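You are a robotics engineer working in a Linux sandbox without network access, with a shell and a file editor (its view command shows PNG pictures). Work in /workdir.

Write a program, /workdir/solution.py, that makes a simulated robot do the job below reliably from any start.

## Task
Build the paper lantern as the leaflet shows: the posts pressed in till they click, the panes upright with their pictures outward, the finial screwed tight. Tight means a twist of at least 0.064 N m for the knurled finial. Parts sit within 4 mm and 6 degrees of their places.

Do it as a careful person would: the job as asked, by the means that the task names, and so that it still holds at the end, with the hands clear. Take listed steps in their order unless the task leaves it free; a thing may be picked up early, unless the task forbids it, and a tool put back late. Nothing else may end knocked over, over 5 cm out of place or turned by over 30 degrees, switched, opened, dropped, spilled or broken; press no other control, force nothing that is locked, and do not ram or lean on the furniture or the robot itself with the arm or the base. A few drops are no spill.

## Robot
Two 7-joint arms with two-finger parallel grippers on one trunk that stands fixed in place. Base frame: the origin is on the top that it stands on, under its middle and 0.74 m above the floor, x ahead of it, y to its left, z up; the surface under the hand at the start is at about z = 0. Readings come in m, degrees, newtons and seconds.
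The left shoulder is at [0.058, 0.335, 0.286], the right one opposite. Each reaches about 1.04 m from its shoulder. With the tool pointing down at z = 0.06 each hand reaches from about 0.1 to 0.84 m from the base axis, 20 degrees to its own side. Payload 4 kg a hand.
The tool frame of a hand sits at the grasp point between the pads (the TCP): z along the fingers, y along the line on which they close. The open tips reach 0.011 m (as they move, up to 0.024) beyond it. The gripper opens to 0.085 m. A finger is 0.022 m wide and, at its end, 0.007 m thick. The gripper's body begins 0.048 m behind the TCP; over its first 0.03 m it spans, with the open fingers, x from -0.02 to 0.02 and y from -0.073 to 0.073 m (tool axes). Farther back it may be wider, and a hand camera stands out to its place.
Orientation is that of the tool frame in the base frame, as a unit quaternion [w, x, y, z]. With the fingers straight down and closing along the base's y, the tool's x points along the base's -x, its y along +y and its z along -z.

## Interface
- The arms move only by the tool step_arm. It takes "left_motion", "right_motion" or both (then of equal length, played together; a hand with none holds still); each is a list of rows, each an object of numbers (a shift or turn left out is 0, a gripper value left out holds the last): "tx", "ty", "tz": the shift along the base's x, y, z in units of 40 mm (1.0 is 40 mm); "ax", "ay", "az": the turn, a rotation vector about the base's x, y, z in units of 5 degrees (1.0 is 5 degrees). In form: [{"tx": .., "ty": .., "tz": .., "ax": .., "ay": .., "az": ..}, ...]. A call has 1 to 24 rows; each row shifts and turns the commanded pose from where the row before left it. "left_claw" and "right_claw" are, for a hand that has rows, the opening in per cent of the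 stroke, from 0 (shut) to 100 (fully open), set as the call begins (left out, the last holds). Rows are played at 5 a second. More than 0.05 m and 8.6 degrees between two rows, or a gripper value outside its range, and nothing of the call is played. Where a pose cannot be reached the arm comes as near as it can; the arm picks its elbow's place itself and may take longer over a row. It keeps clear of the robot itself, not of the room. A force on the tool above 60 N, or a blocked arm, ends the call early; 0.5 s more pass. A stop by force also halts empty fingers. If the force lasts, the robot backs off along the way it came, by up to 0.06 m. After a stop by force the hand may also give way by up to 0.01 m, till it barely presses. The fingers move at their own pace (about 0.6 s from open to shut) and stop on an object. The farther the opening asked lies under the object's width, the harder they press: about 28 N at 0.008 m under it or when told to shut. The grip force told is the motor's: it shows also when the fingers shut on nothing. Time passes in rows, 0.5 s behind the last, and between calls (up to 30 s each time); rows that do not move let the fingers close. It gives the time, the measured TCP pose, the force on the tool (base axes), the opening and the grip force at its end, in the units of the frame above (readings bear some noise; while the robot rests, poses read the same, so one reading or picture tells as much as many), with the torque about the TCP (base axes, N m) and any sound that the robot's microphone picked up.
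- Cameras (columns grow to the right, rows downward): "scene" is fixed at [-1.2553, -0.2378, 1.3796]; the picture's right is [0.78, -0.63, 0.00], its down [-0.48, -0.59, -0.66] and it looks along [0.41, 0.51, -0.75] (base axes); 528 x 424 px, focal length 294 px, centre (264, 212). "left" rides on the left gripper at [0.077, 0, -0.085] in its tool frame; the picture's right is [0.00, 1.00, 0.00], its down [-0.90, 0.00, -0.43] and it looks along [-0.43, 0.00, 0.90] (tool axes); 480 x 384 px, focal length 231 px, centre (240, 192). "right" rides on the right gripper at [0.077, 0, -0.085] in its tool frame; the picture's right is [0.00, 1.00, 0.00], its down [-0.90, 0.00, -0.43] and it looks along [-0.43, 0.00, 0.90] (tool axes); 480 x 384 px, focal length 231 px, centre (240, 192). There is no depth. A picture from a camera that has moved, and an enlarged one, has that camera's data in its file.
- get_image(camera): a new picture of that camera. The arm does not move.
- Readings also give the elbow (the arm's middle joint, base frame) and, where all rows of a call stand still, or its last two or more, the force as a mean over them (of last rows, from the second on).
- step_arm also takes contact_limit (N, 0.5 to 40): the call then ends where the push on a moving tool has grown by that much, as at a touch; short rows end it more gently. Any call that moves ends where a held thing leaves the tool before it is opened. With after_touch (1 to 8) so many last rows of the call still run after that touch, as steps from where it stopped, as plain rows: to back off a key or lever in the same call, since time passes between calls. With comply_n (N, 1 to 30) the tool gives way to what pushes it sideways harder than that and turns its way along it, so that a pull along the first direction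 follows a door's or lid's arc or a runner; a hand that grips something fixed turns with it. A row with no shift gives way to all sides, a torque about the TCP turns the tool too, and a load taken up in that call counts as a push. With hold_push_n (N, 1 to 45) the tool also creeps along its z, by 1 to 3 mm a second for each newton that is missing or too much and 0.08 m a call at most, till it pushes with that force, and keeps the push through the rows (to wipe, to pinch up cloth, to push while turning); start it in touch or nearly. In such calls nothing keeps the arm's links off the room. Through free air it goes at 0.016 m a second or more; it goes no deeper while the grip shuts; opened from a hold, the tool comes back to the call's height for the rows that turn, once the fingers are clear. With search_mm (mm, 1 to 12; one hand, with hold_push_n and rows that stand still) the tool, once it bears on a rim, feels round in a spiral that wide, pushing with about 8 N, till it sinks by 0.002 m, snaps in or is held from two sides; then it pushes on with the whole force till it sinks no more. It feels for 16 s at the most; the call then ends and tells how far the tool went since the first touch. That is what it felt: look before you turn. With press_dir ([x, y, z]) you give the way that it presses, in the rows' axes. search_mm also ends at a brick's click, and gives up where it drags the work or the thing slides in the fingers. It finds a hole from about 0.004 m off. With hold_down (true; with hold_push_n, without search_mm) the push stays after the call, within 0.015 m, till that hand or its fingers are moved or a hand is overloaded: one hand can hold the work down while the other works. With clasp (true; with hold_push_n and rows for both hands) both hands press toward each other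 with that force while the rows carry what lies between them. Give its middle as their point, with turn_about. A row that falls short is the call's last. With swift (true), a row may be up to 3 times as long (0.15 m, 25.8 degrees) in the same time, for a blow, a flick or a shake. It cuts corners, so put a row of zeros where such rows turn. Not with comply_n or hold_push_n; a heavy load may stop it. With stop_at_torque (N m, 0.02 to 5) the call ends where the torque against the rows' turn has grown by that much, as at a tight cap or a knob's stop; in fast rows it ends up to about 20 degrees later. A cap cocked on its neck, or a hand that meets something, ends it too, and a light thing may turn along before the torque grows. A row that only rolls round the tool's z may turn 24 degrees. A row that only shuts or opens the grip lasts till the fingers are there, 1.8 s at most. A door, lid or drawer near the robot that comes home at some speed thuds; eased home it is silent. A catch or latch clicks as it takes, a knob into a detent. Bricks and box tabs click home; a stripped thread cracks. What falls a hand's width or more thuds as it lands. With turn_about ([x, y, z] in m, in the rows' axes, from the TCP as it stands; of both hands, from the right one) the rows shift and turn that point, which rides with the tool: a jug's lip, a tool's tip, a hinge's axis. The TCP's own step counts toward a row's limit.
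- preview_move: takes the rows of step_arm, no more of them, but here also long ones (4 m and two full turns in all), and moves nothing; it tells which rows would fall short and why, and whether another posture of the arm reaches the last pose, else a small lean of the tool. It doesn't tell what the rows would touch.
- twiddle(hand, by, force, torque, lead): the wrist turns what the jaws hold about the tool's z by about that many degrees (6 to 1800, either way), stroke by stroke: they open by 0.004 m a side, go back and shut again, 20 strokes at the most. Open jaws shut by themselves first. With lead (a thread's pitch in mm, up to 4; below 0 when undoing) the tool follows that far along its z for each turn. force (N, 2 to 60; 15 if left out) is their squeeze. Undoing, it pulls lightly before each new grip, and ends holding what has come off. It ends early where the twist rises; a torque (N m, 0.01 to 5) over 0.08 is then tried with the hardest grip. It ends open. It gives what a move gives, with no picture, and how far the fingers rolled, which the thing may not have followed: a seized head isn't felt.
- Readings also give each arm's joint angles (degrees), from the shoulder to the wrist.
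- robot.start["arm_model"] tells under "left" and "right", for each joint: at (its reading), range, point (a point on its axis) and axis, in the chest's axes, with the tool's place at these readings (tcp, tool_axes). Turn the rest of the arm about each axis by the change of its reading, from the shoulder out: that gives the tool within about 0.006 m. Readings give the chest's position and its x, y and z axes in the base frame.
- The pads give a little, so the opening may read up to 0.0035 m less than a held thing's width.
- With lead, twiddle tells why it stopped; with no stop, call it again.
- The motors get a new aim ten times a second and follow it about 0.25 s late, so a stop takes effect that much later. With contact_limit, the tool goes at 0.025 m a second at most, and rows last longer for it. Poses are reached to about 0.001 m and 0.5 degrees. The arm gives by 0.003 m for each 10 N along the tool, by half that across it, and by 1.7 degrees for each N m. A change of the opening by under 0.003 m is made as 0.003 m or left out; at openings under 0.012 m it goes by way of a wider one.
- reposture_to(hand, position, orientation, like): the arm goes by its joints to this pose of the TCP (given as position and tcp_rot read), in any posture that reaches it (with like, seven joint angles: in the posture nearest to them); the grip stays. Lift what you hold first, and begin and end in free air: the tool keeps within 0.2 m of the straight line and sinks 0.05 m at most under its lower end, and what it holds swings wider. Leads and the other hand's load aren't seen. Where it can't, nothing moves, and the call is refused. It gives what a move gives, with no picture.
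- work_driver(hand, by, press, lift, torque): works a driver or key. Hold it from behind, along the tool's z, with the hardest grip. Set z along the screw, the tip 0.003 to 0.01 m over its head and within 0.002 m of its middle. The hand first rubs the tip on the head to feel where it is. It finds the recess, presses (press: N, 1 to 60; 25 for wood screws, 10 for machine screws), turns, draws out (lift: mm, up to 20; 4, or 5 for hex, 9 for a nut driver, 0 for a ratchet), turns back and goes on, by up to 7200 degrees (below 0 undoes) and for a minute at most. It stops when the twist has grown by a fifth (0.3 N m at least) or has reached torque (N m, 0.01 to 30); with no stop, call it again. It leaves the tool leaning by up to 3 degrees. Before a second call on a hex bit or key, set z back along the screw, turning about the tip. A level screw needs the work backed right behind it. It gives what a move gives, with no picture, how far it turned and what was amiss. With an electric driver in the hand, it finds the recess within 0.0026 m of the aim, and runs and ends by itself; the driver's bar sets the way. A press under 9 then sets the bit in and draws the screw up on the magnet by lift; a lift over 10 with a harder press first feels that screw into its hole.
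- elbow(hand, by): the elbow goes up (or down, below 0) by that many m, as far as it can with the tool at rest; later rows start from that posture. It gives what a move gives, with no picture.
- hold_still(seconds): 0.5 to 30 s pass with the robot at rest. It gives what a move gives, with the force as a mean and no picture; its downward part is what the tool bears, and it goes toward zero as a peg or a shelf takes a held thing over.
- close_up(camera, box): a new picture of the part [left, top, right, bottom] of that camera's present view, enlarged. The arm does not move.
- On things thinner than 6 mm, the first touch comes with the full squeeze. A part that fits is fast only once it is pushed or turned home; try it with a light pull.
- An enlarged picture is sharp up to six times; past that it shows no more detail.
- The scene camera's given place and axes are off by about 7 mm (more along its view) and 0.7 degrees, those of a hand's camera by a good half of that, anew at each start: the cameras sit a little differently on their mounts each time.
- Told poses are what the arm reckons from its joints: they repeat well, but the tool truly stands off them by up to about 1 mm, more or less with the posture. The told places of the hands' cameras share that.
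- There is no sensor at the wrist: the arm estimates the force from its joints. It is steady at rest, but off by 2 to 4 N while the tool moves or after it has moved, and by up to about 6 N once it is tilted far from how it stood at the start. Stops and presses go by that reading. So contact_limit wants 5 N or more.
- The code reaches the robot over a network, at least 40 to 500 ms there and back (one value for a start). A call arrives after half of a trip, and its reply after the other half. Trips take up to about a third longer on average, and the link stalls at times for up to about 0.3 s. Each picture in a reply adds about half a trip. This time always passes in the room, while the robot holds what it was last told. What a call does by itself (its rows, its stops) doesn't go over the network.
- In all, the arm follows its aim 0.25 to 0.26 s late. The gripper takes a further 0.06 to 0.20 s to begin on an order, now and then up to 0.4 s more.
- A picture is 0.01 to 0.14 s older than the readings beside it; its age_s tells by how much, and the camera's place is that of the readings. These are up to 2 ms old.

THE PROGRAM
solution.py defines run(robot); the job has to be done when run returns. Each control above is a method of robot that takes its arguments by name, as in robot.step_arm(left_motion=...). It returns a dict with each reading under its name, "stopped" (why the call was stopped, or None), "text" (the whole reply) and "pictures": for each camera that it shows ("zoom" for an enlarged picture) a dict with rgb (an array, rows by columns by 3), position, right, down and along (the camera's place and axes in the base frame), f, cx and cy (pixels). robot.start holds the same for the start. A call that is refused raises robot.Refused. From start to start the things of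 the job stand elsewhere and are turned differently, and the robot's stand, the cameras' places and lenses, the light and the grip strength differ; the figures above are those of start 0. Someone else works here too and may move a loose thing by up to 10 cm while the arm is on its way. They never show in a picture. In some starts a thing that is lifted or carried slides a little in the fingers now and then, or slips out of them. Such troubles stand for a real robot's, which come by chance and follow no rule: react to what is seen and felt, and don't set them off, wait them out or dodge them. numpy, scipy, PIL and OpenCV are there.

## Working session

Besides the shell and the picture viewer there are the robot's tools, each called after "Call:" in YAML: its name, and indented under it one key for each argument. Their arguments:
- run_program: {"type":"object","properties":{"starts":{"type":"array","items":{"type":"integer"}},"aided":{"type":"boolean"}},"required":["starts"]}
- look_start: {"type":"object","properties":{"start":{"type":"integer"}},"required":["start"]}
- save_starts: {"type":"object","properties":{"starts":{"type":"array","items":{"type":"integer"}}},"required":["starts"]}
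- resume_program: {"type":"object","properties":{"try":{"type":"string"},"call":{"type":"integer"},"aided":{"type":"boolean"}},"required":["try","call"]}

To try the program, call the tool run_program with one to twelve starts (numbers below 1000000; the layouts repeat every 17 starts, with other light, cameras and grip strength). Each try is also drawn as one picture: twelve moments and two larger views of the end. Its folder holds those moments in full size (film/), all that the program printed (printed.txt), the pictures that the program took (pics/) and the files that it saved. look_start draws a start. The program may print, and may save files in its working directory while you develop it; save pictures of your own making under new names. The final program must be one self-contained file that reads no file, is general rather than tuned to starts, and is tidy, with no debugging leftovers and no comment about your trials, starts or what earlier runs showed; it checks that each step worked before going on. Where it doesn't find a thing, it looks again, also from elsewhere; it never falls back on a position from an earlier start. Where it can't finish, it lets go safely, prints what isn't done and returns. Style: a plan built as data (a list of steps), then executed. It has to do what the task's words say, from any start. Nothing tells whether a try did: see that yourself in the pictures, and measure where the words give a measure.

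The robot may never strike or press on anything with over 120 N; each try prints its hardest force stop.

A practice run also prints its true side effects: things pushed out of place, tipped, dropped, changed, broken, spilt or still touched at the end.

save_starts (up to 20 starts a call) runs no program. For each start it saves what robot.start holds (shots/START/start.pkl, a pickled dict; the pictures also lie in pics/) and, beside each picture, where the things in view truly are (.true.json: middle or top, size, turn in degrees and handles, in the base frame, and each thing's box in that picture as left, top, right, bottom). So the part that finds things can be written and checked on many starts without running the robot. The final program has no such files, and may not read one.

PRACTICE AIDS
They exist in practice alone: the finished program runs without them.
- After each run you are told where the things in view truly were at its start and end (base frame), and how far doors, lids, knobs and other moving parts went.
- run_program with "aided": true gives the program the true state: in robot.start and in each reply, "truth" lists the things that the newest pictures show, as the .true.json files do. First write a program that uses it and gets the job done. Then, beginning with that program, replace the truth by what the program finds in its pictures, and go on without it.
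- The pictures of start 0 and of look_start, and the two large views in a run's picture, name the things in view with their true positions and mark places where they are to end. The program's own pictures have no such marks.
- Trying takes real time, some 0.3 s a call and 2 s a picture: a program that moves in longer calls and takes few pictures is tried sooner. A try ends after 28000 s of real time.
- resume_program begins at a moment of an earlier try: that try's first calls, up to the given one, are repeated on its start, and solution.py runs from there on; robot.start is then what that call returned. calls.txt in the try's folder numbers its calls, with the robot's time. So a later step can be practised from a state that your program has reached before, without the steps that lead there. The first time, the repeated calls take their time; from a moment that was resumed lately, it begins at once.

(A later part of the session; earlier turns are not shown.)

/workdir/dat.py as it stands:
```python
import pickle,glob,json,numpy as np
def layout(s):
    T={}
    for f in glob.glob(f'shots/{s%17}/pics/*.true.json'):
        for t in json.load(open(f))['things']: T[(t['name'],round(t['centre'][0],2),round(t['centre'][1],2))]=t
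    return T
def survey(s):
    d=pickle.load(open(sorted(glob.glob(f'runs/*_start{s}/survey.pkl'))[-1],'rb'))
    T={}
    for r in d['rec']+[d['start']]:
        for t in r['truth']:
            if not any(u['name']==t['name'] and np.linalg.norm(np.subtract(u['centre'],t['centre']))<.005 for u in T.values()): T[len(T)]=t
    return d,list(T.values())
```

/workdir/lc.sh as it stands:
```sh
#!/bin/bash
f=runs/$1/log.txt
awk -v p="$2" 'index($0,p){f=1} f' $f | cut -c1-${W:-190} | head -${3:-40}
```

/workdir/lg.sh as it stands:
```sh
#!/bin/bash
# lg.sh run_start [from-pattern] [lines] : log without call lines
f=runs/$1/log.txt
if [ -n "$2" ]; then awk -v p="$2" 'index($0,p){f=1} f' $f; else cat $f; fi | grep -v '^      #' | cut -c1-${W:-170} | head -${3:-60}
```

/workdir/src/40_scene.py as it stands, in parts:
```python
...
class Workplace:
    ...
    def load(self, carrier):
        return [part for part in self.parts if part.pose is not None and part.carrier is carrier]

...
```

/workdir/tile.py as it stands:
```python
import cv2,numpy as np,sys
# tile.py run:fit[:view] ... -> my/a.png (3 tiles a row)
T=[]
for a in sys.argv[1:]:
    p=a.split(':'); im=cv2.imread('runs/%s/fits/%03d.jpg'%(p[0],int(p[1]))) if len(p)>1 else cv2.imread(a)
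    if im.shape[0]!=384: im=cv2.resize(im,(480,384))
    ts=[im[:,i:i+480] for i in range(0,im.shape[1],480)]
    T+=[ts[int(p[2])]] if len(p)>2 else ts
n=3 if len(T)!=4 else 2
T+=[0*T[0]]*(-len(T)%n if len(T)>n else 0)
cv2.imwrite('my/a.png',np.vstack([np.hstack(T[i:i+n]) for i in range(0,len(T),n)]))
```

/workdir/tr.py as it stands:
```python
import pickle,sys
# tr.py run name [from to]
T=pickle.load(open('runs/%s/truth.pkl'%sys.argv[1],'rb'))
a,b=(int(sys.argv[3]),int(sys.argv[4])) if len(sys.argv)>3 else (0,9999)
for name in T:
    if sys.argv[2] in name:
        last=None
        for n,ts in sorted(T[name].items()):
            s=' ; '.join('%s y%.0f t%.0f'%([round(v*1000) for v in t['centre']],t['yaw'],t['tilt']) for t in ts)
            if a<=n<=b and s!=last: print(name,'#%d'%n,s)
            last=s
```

```bash
cd /workdir && W=250 ./lc.sh 019_start138 'STEP sliding in the moon' 44 | tail -30 | sed 's/the force on the tool changed.*//; s/ J[-0-9,]* / /'; python3 tr.py 019_start138 moon | head -24 | cut -c10-
```

```text
   fit068 t594 base 0.86 (301.2 0.9 1.0|y0.0 t0.1) post 0.40  post 0.68  post 0.53  post 0.79  | base[0.9,0.7,0,0,0,0] cpu0.1
      #345 t596.1 step r n3 {'contact_limit': 8.0} P[298.6, 46.5, 247.8] F[1.9, 0.6, -1.4] w2.4 
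      #346 t597.0 step r n1  P[299.0, 46.3, 248.3] F[2.2, 0.4, -1.3] w2.4 
      #349 t600.5 step l n11 {'left_claw': 100.0} P[270.5, 196.1, 424.0] F[-0.9, 0.3, -0.5] w85.2 
   fit069 t600 moon pane 0.73 (303.9 45.9 150.1|y-89.8 t0.3) base 0.86  post 0.78  post 0.64  post 0.79  post 0.83  | base[0,0,0,0.1,-0.1,0] View[0.3,0,-0.2,-0.2,0,0.1] moon [3.1,0.5,-0.8,0.4,-0.3,-0.1] cpu0.2
      #351 t602.5 step r n4  P[301.8, 46.3, 238.3] F[0.3, 0.9, -0.4] w2.4 
      #352 t603.6 step r n2  P[301.4, 46.3, 238.4] F[1.7, 1.0, -0.1] w2.4 
      #353 t604.7 step r n2  P[301.2, 46.2, 238.0] F[1.9, 1.1, 0.5] w2.4 
      #354 t605.8 step r n2  P[300.7, 46.1, 238.1] F[3.3, 1.2, 0.3] w2.4 
      #355 t606.9 step r n2  P[300.7, 46.0, 238.1] F[3.3, 1.3, 0.2] w2.4 
   home_in [-0.8 -0.3 -0.3] -> [-0.8  0.  -0.1] ang 0.80
      #356 t611.4 step r n19 {'contact_limit': 7.0} P[294.4, 45.9, 210.4] F[4.3, 1.2, -0.2] w2.4 
      #357 t615.4 step r n18 {'contact_limit': 8.0} P[295.1, 46.0, 139.1] F[4.1, 1.8, 0.4] w2.4 stopped in row 17 (right hand): 
      #358 t618.1 step r n10 {'hold_push_n': 6} P[295.1, 46.2, 139.0] F[3.9, 0.5, 6.5] w2.4 
   TROUBLE t618 the moon pane sticks in the grooves
      #359 t620.6 step r n9  P[293.5, 45.4, 255.9] F[0.7, -0.7, 0.5] w2.4 
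      #361 t621.9 step r n2  P[296.1, 46.6, 256.4] F[1.1, -0.7, -0.2] w2.4 
   fit070 t622 base 0.86 (301.0 1.5 1.1|y0.6 t0.1) post 0.50  post 0.68  post 0.47  post 0.78  | base[-0.3,0.5,0,0,0,0.6] cpu0.1
      #363 t623.3 step r n2 {'contact_limit': 8.0} P[295.1, 47.1, 247.2] F[1.7, 2.2, -0.4] w2.4 
      #364 t624.2 step r n1  P[295.1, 47.0, 247.5] F[1.7, 2.3, -0.4] w2.4 
   fit071 t624 moon pane 0.75 (300.9 46.5 149.8|y-89.3 t0.4) base 0.87  post 0.75  post 0.61  post 0.73  post 0.81  | base[0,0,0,0,0,0] View[0.6,-0.3,0,-0.1,-0.1,0] moon [-1.1,1.3,-0.4,0.1,0.1,-0.1] cpu0.2
      #367 t626.5 step r n4  P[300.7, 47.0, 237.0] F[1.7, 0.6, -2.1] w2.4 
      #368 t627.6 step r n2  P[300.9, 48.0, 238.1] F[2.4, 1.8, -1.2] w2.4 
      #369 t628.7 step r n2  P[301.1, 47.9, 238.1] F[1.8, 1.9, -1.3] w2.4 
      #370 t629.8 step r n2  P[301.9, 48.7, 237.8] F[0.2, 1.7, -0.7] w2.4 
   home_in [0.5 1.2 0.9] -> [ 0.1 -0.1  0.1] ang 0.45
      #371 t634.3 step r n19 {'contact_limit': 7.0} P[296.2, 48.2, 210.5] F[-2.1, -1.1, 1.7] w2.4 
      #372 t636.2 step r n18 {'contact_limit': 8.0} P[296.3, 47.7, 188.4] F[1.3, 0.6, -0.2] w2.4 stopped in row 7 (right hand): 
      #373 t638.9 step r n10 {'hold_push_n': 6} P[296.3, 47.8, 182.0] F[-2.3, -4.2, 4.4] w2.4 
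   TROUBLE t639 the moon pane sticks in the grooves
 #1 [230, 320, 58] y-75 t3
 #279 [229, 320, 58] y-75 t3
 #340 [229, 320, 58] y-75 t4
 #341 [226, 321, 73] y-75 t0
 #343 [301, 46, 197] y180 t0
 #345 [303, 46, 187] y180 t0
 #351 [302, 46, 177] y180 t4
 #352 [302, 46, 177] y180 t3
 #356 [299, 46, 149] y180 t1
 #357 [299, 46, 78] y180 t0
 #359 [298, 45, 195] y180 t0
 #361 [301, 46, 195] y180 t1
 #362 [301, 46, 196] y180 t1
 #363 [300, 46, 186] y-180 t1
 #367 [301, 47, 176] y-180 t3
 #368 [301, 47, 177] y-180 t4
 #370 [302, 48, 176] y-180 t4
 #371 [300, 47, 149] y-180 t1
 #372 [300, 47, 127] y-180 t1
 #373 [300, 47, 121] y-180 t1
 #374 [300, 48, 196] y-180 t1
 #376 [300, 48, 197] y-180 t1
 #378 [300, 48, 186] y180 t1
 #382 [301, 47, 177] y-180 t3
```

```bash
cd /workdir && W=170 ./lc.sh 019_start149 'STEP sliding in the tree' 16;  W=170 ./lg.sh 019_start137 'STEP finding the parts' 9;  W=170 ./lg.sh 019_start137 'STEP finding the posts' 16
```

```text
STEP sliding in the tree pane t552 call 329
   TROUBLE t552 no hand can take the tree pane where it is
   TROUBLE t552 no hand can take the tree pane where it is
   TROUBLE t552 no hand can take the tree pane where it is
   TROUBLE t552 no hand can take the tree pane where it is
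   TROUBLE t552 no hand can take the tree pane where it is
   TROUBLE t552 no hand can take the tree pane where it is
   TROUBLE t552 no hand can take the tree pane where it is
   TROUBLE t552 no hand can take the tree pane where it is
   TROUBLE t552 no hand can take the tree pane where it is
   TROUBLE t552 no hand can take the tree pane where it is
   TROUBLE t552 no hand can take the tree pane where it is
   TROUBLE t552 no hand can take the tree pane where it is
   TROUBLE t552 no hand can take the tree pane where it is
   TROUBLE t552 no hand can take the tree pane where it is
   TROUBLE t552 no hand can take the tree pane where it is
STEP finding the parts t0 call 0
   fit001 t41 leaflet 0.66 (607.5 79.6 0.0|y1.0 t0.0) | leafl[-12.5,-10.4,0,0,0,1.0] cpu0.1
   search base (304.2 101.8 0.0|y0.0 t0.0) 0.65
   search roof (378.6 -78.6 0.0|y7.8 t0.0) 0.31
   search pane rack (233.1 345.5 0.0|y0.0 t0.0) 0.68
   search post rack (223.1 -86.9 0.0|y54.7 t0.0) 0.25
   search tea light (244.0 -274.0 0.0|y0.0 t0.0) 0.59
   search finial (438.0 178.0 0.0|y0.0 t0.0) 0.37
   search finial (426.5 171.0 11.6|y43.6 t90.0) 0.58
STEP finding the posts t102 call 50
   fit020 t112 post rack 0.47 (216.4 -90.7 0.5|y53.7 t0.0) | post [-6.7,-3.8,0.5,0,0,-1.0] cpu0.0
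   search post rack (216.4 -87.3 0.0|y54.7 t0.0) 0.15
   fit021 t128 post rack 0.47 (214.3 -88.5 0.3|y53.5 t0.0) | post [-2.2,-1.2,0.3,0,0,-1.2] cpu0.0
   search post rack (253.2 -271.2 0.0|y43.0 t0.0) 0.00
   search post rack (216.4 -86.9 0.0|y50.8 t0.0) 0.24
   fit022 t166 post rack 0.37 (216.0 -87.3 0.3|y53.6 t0.0) | post [-0.4,-0.4,0.3,0,0,2.8] cpu0.0
   search post rack (-107.8 394.4 0.0|y0.0 t0.0) 0.08
   fit023 t182 post rack 0.21 (-120.6 392.0 0.0|y0.3 t0.0) | post [-12.8,-2.4,0,0,0,0.3] cpu0.0
   search post rack (-107.8 153.8 0.0|y0.0 t0.0) 0.08
   search post rack (219.8 -86.9 0.0|y54.7 t0.0) 0.22
   fit024 t222 post rack 0.42 (216.0 -87.1 0.5|y53.7 t0.0) | post [-3.8,-0.2,0.5,0,0,-0.9] cpu0.0
   search post rack (216.4 287.5 0.0|y0.0 t0.0) 0.07
   search post rack (216.4 -90.3 0.0|y54.7 t0.0) 0.19
   fit025 t265 post rack 0.42 (216.6 -86.8 0.3|y53.8 t0.0) | post [0.1,3.5,0.3,0,0,-0.9] cpu0.0
   search post rack (-91.1 391.1 0.0|y66.4 t0.0) 0.14
```

```bash
cd /workdir && cat o_lay.py; python3 - <<'E'
import pickle,numpy as np
s=pickle.load(open('/workdir/shots/13/start.pkl','rb')); print(np.array(s['arm_model']['left']['point']).round(4)[:3], s['chest position'])
E
ls runs/019_start149/pics | tail -32 | grep png | tr '\n' ' '; grep -n 'fit.*pane rack' runs/019_start149/log.txt | cut -c1-100; python3 tile.py 019_start149:$(grep -A1 'fit.*pane rack' runs/019_start149/log.txt | tail -1 | cut -c7-9) 019_start137:20
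```

```text
import dat,numpy as np,cv2
ims=[]
for s in range(17):
    T=dat.layout(s)
    im=np.full((330,400,3),255,np.uint8)
    P=lambda x,y:(int(200-y*300),int(290-x*300))
    line=[]
    for k,t in sorted(T.items()):
        c=t['centre']; sz=t['size']; a=np.radians(t['yaw'])
        if abs(c[1])>.66 or c[0]>.9: continue
        R=np.array([[np.cos(a),-np.sin(a)],[np.sin(a),np.cos(a)]])
        hx,hy=sz[0]/2,sz[1]/2
        pts=np.array([P(*(np.array(c[:2])+R@[x*hx,y*hy])) for x,y in((1,1),(1,-1),(-1,-1),(-1,1))])
        col=(0,0,255) if 'finial' in t['name'] else (0,128,0) if 'base' in t['name'] else (0,140,255) if 'roof' in t['name'] else (255,0,0) if 'tea' in t['name'] else (90,90,90)
        cv2.polylines(im,[pts],True,col,2 if 'finial' in t['name'] else 1)
        if 'finial' in t['name'] or 'base' in t['name']: line.append('%s %s yaw %s tilt %s'%(t['name'].split()[-1],c,t['yaw'],t['tilt']))
    for y in(.335,-.335,0): cv2.circle(im,P(.058 if y else 0,y),16,(0,0,0),1)
    cv2.putText(im,str(s),(5,20),0,.7,(0,0,0),2)
    ims.append(im); print(s,' | '.join(line))
ims.append(ims[0]*0)
cv2.imwrite('my/a.png',np.vstack([np.hstack(ims[i:i+6]) for i in range(0,18,6)]))
[[ 0.06    0.33   -0.1283]
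 [ 0.0605  0.3353  0.    ]
 [ 0.0996  0.3377  0.2068]] [-0.0, 0.0001, 0.2857]
304_zoom.png 307_zoom.png 312_zoom.png 316_zoom.png 322_zoom.png 325_zoom.png 328_zoom.png 339_zoom.png 340_zoom.png 346_zoom.png 350_zoom.png 356_zoom.png 359_zoom.png 362_zoom.png 369_zoom.png 370_zoom.png 261:   fit057 t448 pane rack 0.92 (206.0 365.6 0.3|y162.9 t0.0) | pane [6.3,3.4,0.3,0,0,-1.2] cpu0.0Traceback (most recent call last):
  File "/workdir/tile.py", line 5, in <module>
    p=a.split(':'); im=cv2.imread('runs/%s/fits/%03d.jpg'%(p[0],int(p[1]))) if len(p)>1 else cv2.imread(a)
                                                                ~~~^^^^^^
ValueError: invalid literal for int() with base 10: '#26'
```

View /workdir/my/a.png

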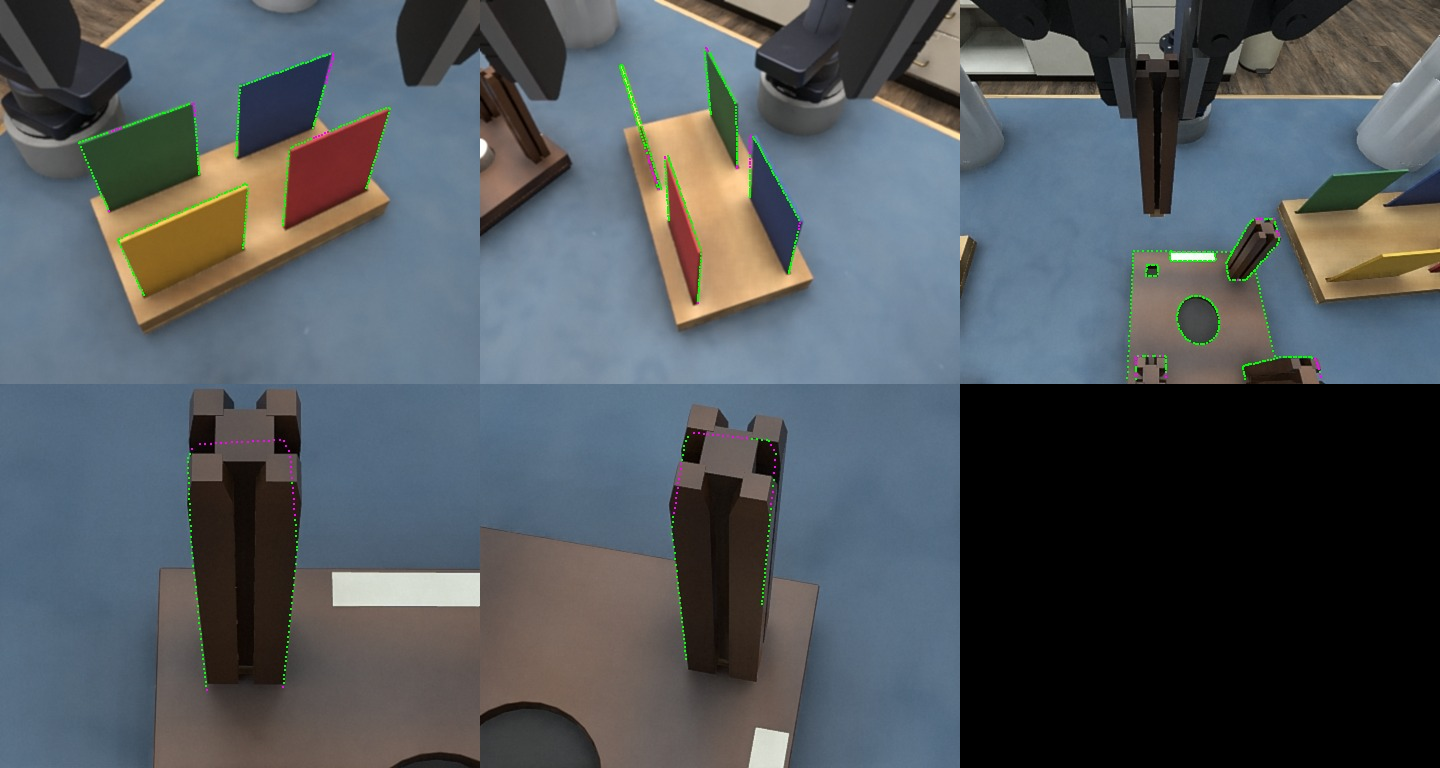

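```bash
cd /workdir && ls && wc -l src/*.py && cat src/00_head.py src/10_shapes.py
```

```text
build.sh
cstat.py
dat.py
devtail.py
dv.py
ed.py
lc.sh
lg.sh
lib0.py
log.txt
mm.py
mont.py
my
o_cal.py
o_exp.py
o_lay.py
o_map.py
o_over.py
o_shape.py
o_shape2.py
o_side.py
o_sur.py
off.py
pics
runs
shots
solution.py
src
start0
t_survey.py
tab.py
tile.py
tr.py
  122 src/00_head.py
  244 src/10_shapes.py
  369 src/20_sight.py
  260 src/30_hand.py
  394 src/40_scene.py
  561 src/50_job.py
 1950 total
"""Builds the paper lantern: posts, tea light, panes, roof and finial.

The hand cameras find every part by its colour and outline and measure it again in the
fingers. The job is a list of steps; each step is checked before the next one begins.
Lengths are in metres, angles in degrees, poses are 4 x 4 matrices in the base frame.
"""
import collections
import functools
import heapq
import itertools
import math

import cv2
import numpy as np
from scipy.spatial import ConvexHull
from scipy.spatial.transform import Rotation
from scipy.special import expit

MM = 0.001
UP = np.array([0.0, 0.0, 1.0])
STROKE = 0.085
STILL = {"tx": 0.0}


class Trouble(Exception):
    """An action did not turn out as it should."""


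class NoGrasp(Trouble):
    """No hand can take a part from where it is to where it should go."""


# ---------------------------------------------------------------- poses

def shift(x=0.0, y=0.0, z=0.0):
    pose = np.eye(4)
    pose[:3, 3] = x, y, z
    return pose


def turn(x=0.0, y=0.0, z=0.0):
    """A turn by a rotation vector in degrees."""
    pose = np.eye(4)
    pose[:3, :3] = cv2.Rodrigues(np.radians([x, y, z]))[0]
    return pose


def inverse(pose):
    back = np.eye(4)
    back[:3, :3] = pose[:3, :3].T
    back[:3, 3] = -pose[:3, :3].T @ pose[:3, 3]
    return back


def apply(pose, points):
    return np.asarray(points, float) @ pose[:3, :3].T + pose[:3, 3]


def unit(vector):
    return vector / np.maximum(np.linalg.norm(vector, axis=-1, keepdims=True), 1e-12)


def wrap(angle, period=360.0):
    return (angle + period / 2) % period - period / 2


def azimuth(vector):
    return math.degrees(math.atan2(vector[1], vector[0]))


def angle_between(a, b):
    return math.degrees(math.acos(np.clip(unit(a) @ unit(b), -1.0, 1.0)))


def difference(start, end):
    """The shift and the turn (base axes) that lead from one pose to another."""
    spin = Rotation.from_matrix(end[:3, :3] @ start[:3, :3].T).as_rotvec(degrees=True)
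    return end[:3, 3] - start[:3, 3], spin


def moved(pose, offset=(0, 0, 0), spin=(0, 0, 0)):
    """The pose shifted along, and turned in place about, the base axes."""
    result = turn(*spin) @ pose
    result[:3, 3] = pose[:3, 3] + offset
    return result


def raised(pose, height):
    return moved(pose, height * UP)


def at_height(pose, z):
    return raised(pose, z - pose[2, 3])


def gap(a, b):
    """Distance and angle between two poses."""
    offset, spin = difference(a, b)
    return np.linalg.norm(offset), np.linalg.norm(spin)


def pointing_down(heading, lean=0.0):
    """Tool axes with the camera looking toward heading; lean turns its view downward."""
    return turn(z=heading) @ turn(y=180.0 + lean)


class Frame:
    """A pose that may ride on another frame."""

    def __init__(self, pose=None, carrier=None):
        self.pose, self.carrier = pose, carrier

    @property
    def world(self):
        return self.pose if self.carrier is None else self.carrier.world @ self.pose

    def attach(self, carrier):
        """Changes the carrier and stays in place."""
        self.pose = self.world if carrier is None else inverse(carrier.world) @ self.world
        self.carrier = carrier


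# ---------------------------------------------------------------- shapes

class Solid:
    """A convex body. Its paint names the colour that lies within its outline."""

    def __init__(self, corners, paint=None):
        hull = ConvexHull(corners)
        self.corners, self.paint = hull.points[hull.vertices], paint
        self.planes = np.unique(hull.equations.round(7), axis=0)
        face, corner = np.nonzero(hull.neighbors > np.arange(len(hull.neighbors))[:, None])
        self.ends = hull.points[hull.simplices[face[:, None], (corner[:, None] + [1, 2]) % 3]]
        self.faces = hull.equations[np.stack([face, hull.neighbors[face, corner]], axis=1)]

    def distance(self, points):
        """How far the points lie outside, at least; below 0 inside."""
        return (points @ self.planes[:, :3].T + self.planes[:, 3]).max(axis=-1)

    def entry(self, eye, rays):
        """At which multiple of each ray it enters the body; infinite where it does not."""
        height = self.planes[:, :3] @ eye + self.planes[:, 3]
        slope = rays @ self.planes[:, :3].T
        crossing = -height / np.where(np.abs(slope) < 1e-9, 1e-9, slope)
        falling = slope <= -1e-9
        near = np.where(falling, crossing, -np.inf).max(axis=-1)
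        far = np.where(falling, np.inf, crossing).min(axis=-1)
        return np.where((near < far) & (near > 0), near, np.inf)

    def dots(self, spacing):
        """Points along all its edges."""
        counts = np.ceil(np.linalg.norm(self.ends[:, 1] - self.ends[:, 0], axis=1) / spacing).astype(int)
        return np.vstack([self.corners] + [np.linspace(*ends, n + 1)[1:-1] for ends, n in zip(self.ends, counts)])

    def outline(self, eye):
        """The edges that bound the body as seen from the eye."""
        facing = self.faces[..., :3] @ eye + self.faces[..., 3] > 0
        return self.ends[facing[:, 0] != facing[:, 1]]


def block(x, y, z, paint=None):
    """A box from three ranges in mm; a single number is a half width."""
    ranges = [(-r, r) if np.isscalar(r) else r for r in (x, y, z)]
    return Solid(np.array(list(itertools.product(*ranges))) * MM, paint)


def stack(levels, paint=None, sides=4):
    """A square or round body from (height, half width) levels in mm."""
    angles = np.radians((np.arange(sides) + 0.5) * 360 / sides)
    ring = np.column_stack([np.cos(angles), np.sin(angles)]) / (math.sqrt(0.5) if sides == 4 else 1)
    return Solid([np.append(xy * half, z) * MM for z, half in levels for xy in ring], paint)


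def disc(height, radius):
    """A round, flat mark."""
    return stack([(height, radius), (height + 0.05, radius)], sides=24)


def placed(solid, pose):
    return Solid(apply(pose, solid.corners), solid.paint)


def limb(start, end, radius):
    """A round rod between two points."""
    balls = radius * 1.06 * unit(np.array([d for d in itertools.product((-1, 0, 1), repeat=3) if any(d)]))
    return Solid(np.vstack([start + balls, end + balls]))


class Thing(Frame):
    """A rigid thing: its solids, the flat marks on them and after how many degrees it repeats."""

    def __init__(self, name, solids, marks=(), period=360.0):
        super().__init__()
        self.name, self.solids, self.marks, self.period = name, solids, list(marks), period
        self.paint = solids[0].paint
        self.corners = np.vstack([solid.corners for solid in solids])
        self.centre = (self.corners.min(0) + self.corners.max(0)) / 2
        self.radius = np.linalg.norm(self.corners - self.centre, axis=1).max()
        self.rests = [np.eye(4)]
        self.last_seen = None

    @property
    def extent(self):
        return apply(self.world, self.corners)

    @property
    def middle(self):
        return apply(self.world, self.centre)

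    @property
    def upright(self):
        return self.world[2, 2] > 0.9

    def forget(self):
        """Gives up the thing's pose; where it was last stays as a hint."""
        if self.pose is not None:
            self.last_seen, self.pose, self.carrier = self.middle * [1, 1, 0], None, None

    def distance(self, points):
        local = apply(inverse(self.world), points)
        return np.min([solid.distance(local) for solid in self.solids], axis=0)

    def entry(self, eye, rays):
        back = inverse(self.world)
        eye, rays = apply(back, eye), rays @ back[:3, :3].T
        return np.min([solid.entry(eye, rays) for solid in self.solids], axis=0)


class Part(Thing):
    """A thing to be fitted, with the way to hold it (in mm).

    The pads meet it where it is width wide. Each hold is a height on its axis that the fingers
    point at and the depth by which their tips reach beyond; the first is the firmest.
    """

    def __init__(self, name, solids, period, width, holds, headings, marks=()):
        super().__init__(name, solids, marks, period)
        self.width, self.holds, self.headings = width * MM, np.array(holds) * MM, headings
        self.slipped = False
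        self.rests.append(shift(z=self.corners[:, 0].max()) @ turn(y=90) @ shift(z=-self.centre[2]))

    def grasps(self, most_lean):
        """Tool poses in the part's frame, each with a price for a shallow hold."""
        for heading, lean in itertools.product(self.headings, range(-most_lean, most_lean + 1, 15)):
            for rank, (height, depth) in enumerate(self.holds):
                yield (shift(z=height) @ pointing_down(heading, lean)
                       @ shift(z=depth - tip_reach(self.width))), 0.4 * rank


def fixed(name, solids, pose=np.eye(4)):
    thing = Thing(name, solids)
    thing.pose = pose
    return thing


# Each part has its origin under its middle. The lantern's x points away from the white mark,
# a pane's x away from its picture.
SOCKETS = [shift(x * MM, y * MM, 14 * MM) for x in (45, -45) for y in (45, -45)]
TEA_LIGHT_PLACE = shift(z=20 * MM)
PANE_PLACES = {side: turn(z=angle) @ shift(-45 * MM, 0, 26 * MM)
               for side, angle in (("front", 0), ("right", 90), ("back", 180), ("left", -90))}
ROOF_PLACE = shift(z=124 * MM)
FINIAL_LOOSE, FINIAL_HOME = shift(z=54 * MM), shift(z=48 * MM)
POST_SLOTS = [shift(x * MM, y * MM, 10 * MM) for x in (30, -30) for y in (30, -30)]
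PANE_SLOTS = [shift(x * MM, y * MM, 6 * MM) for x in (39.7, -39.7) for y in (58, -58)]
SQUARE, ROUND = range(0, 360, 90), range(0, 360, 30)


def make_base():
    flat = (26.0, 26.05)
    marks = [block((-65.5, -55.5), 25, flat, "white"), disc(26, 20.5)]
    marks += [placed(block(6, 6, flat), at_height(socket, 0)) for socket in SOCKETS]
    return Thing("base", [block(66, 66, (0, 26), "brown")], marks, period=90)


def make_post():
    solids = [stack([(12, 9), (110, 9), (118, 7.5)], "dark wood"), block(5.5, 5.5, (0, 12), "light wood")]
    return Part("post", solids, 90, 18, [(98, 14), (98, 5), (98, -2)], SQUARE)


def make_tea_light():
    solids = [stack([(0, 19.1), (18.4, 19.1)], "white", 24),
              stack([(18.4, 2.2), (26, 4.9), (38, 0.8)], "brass", 12)]
    return Part("tea light", solids, 1, 38, [(13, 5.5)], ROUND, [disc(18.4, 19.1)])


def make_pane(picture, paint):
    return Part(f"{picture} pane", [block(1.2, 39.6, (0, 104.5), paint)], 180, 2.4, [(90, 14)], (90, -90))


def make_roof():
    solids = [stack([(12.7, 58.2), (30.5, 16)], "orange"), block(61.8, 61.8, (0, 12.7), "wood"),
              block(15.8, 15.8, (29.5, 48)), stack([(48, 3), (56.5, 3)], "brass", 8)]
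    return Part("roof", solids, 90, 32, [(41, 7.5), (41, 4)], SQUARE)


def make_finial():
    solids = [stack([(0, 11.75), (15.2, 11.75)], "brass", 24),
              stack([(16, 3.5), (22.5, 6.7), (26, 5.7), (31.8, 0.9)], "brass", 16)]
    return Part("finial", solids, 1, 24, [(8, 5.5), (13, 3.5), (9, 1.5)], ROUND, [disc(15.2, 11.25)])


def make_post_rack():
    return Thing("post rack", [block(52, 52, (0, 22), "light wood")], period=90)


def make_pane_rack():
    return Thing("pane rack", [block(58, 108, (0, 22), "light wood")], period=180)


def make_leaflet():
    corners = [(x, y, z) for y in (-210, 210) for x, z in ((-96, 0), (96, 0), (0, 265))]
    return Thing("leaflet", [Solid(np.array(corners) * MM, "paper")], period=180)


def make_mast():
    return fixed("mast", [stack([(0, 54), (80, 54)], sides=12), block((-120, 78), 30, (75, 118)),
                          block(22, 22, (100, 1000))])


def tip_reach(opening):
    """How far the finger tips reach beyond the TCP."""
    return float(np.interp(opening, [0, 0.02, 0.039, 0.06, STROKE], [24, 24, 22.4, 18.5, 11])) * MM


def gripper(opening):
    """The gripper's solids in the tool frame; the first two are its finger tips."""
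    half, tip = opening / 2 / MM, tip_reach(opening) / MM
    knuckle = 61 + 13 * opening / STROKE
    finger = [(11, half, tip), (11, half + 7.5, tip), (11, half + 14, tip - 18),
              (11, half, tip - 38), (11, half + 14, tip - 38)]
    link = [(14, half + 4, tip - 36), (14, half + 17, tip - 30), (20, half + 33, tip - 46),
            (20, knuckle, -60), (20, knuckle, -95), (20, 10, -95), (20, 10, -55)]
    solids = [Solid([np.array([sx * x, sy * y, z]) * MM for x, y, z in part for sx in (-1, 1)])
              for part in (finger, link) for sy in (-1, 1)]
    return solids + [block(20, 38, (-80, -48)), stack([(-78, 39), (-170, 46)], sides=12),
                     block((-53, -35), 18, (-120, -80)), block((62, 98), 14, (-120, -79)),
                     block((30, 76), 46, (-156, -124))]


@functools.cache
def gripper_dots(millimetres):
    """Points all over the hand at an opening, and the room that each of them wants."""
    solids = gripper(millimetres * MM) + [stack([(-170, 47), (-350, 47)], sides=10)]
    tips = np.vstack([solid.dots(5 * MM) for solid in solids[:2]])
    rest = np.vstack([solid.dots(11 * MM) for solid in solids[2:]])
    return np.vstack([tips, rest]), np.repeat([1.2 * MM, 5 * MM], [len(tips), len(rest)])


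def room(points, obstacles):
    """How far each point is from the table and from the nearest obstacle."""
    gaps = points[:, 2].copy()
    for thing in obstacles:
        near = np.linalg.norm(points - thing.middle, axis=1) < thing.radius + 0.06
        if near.any():
            gaps[near] = np.minimum(gaps[near], thing.distance(points[near]))
    return gaps


def clearance(pose, opening, obstacles):
    """The room to spare around the whole hand, and around all but its finger tips."""
    points, wanted = gripper_dots(round(opening / MM))
    spare = room(apply(pose, points), obstacles) - wanted
    return spare.min(), spare[wanted > 2 * MM].min()
```

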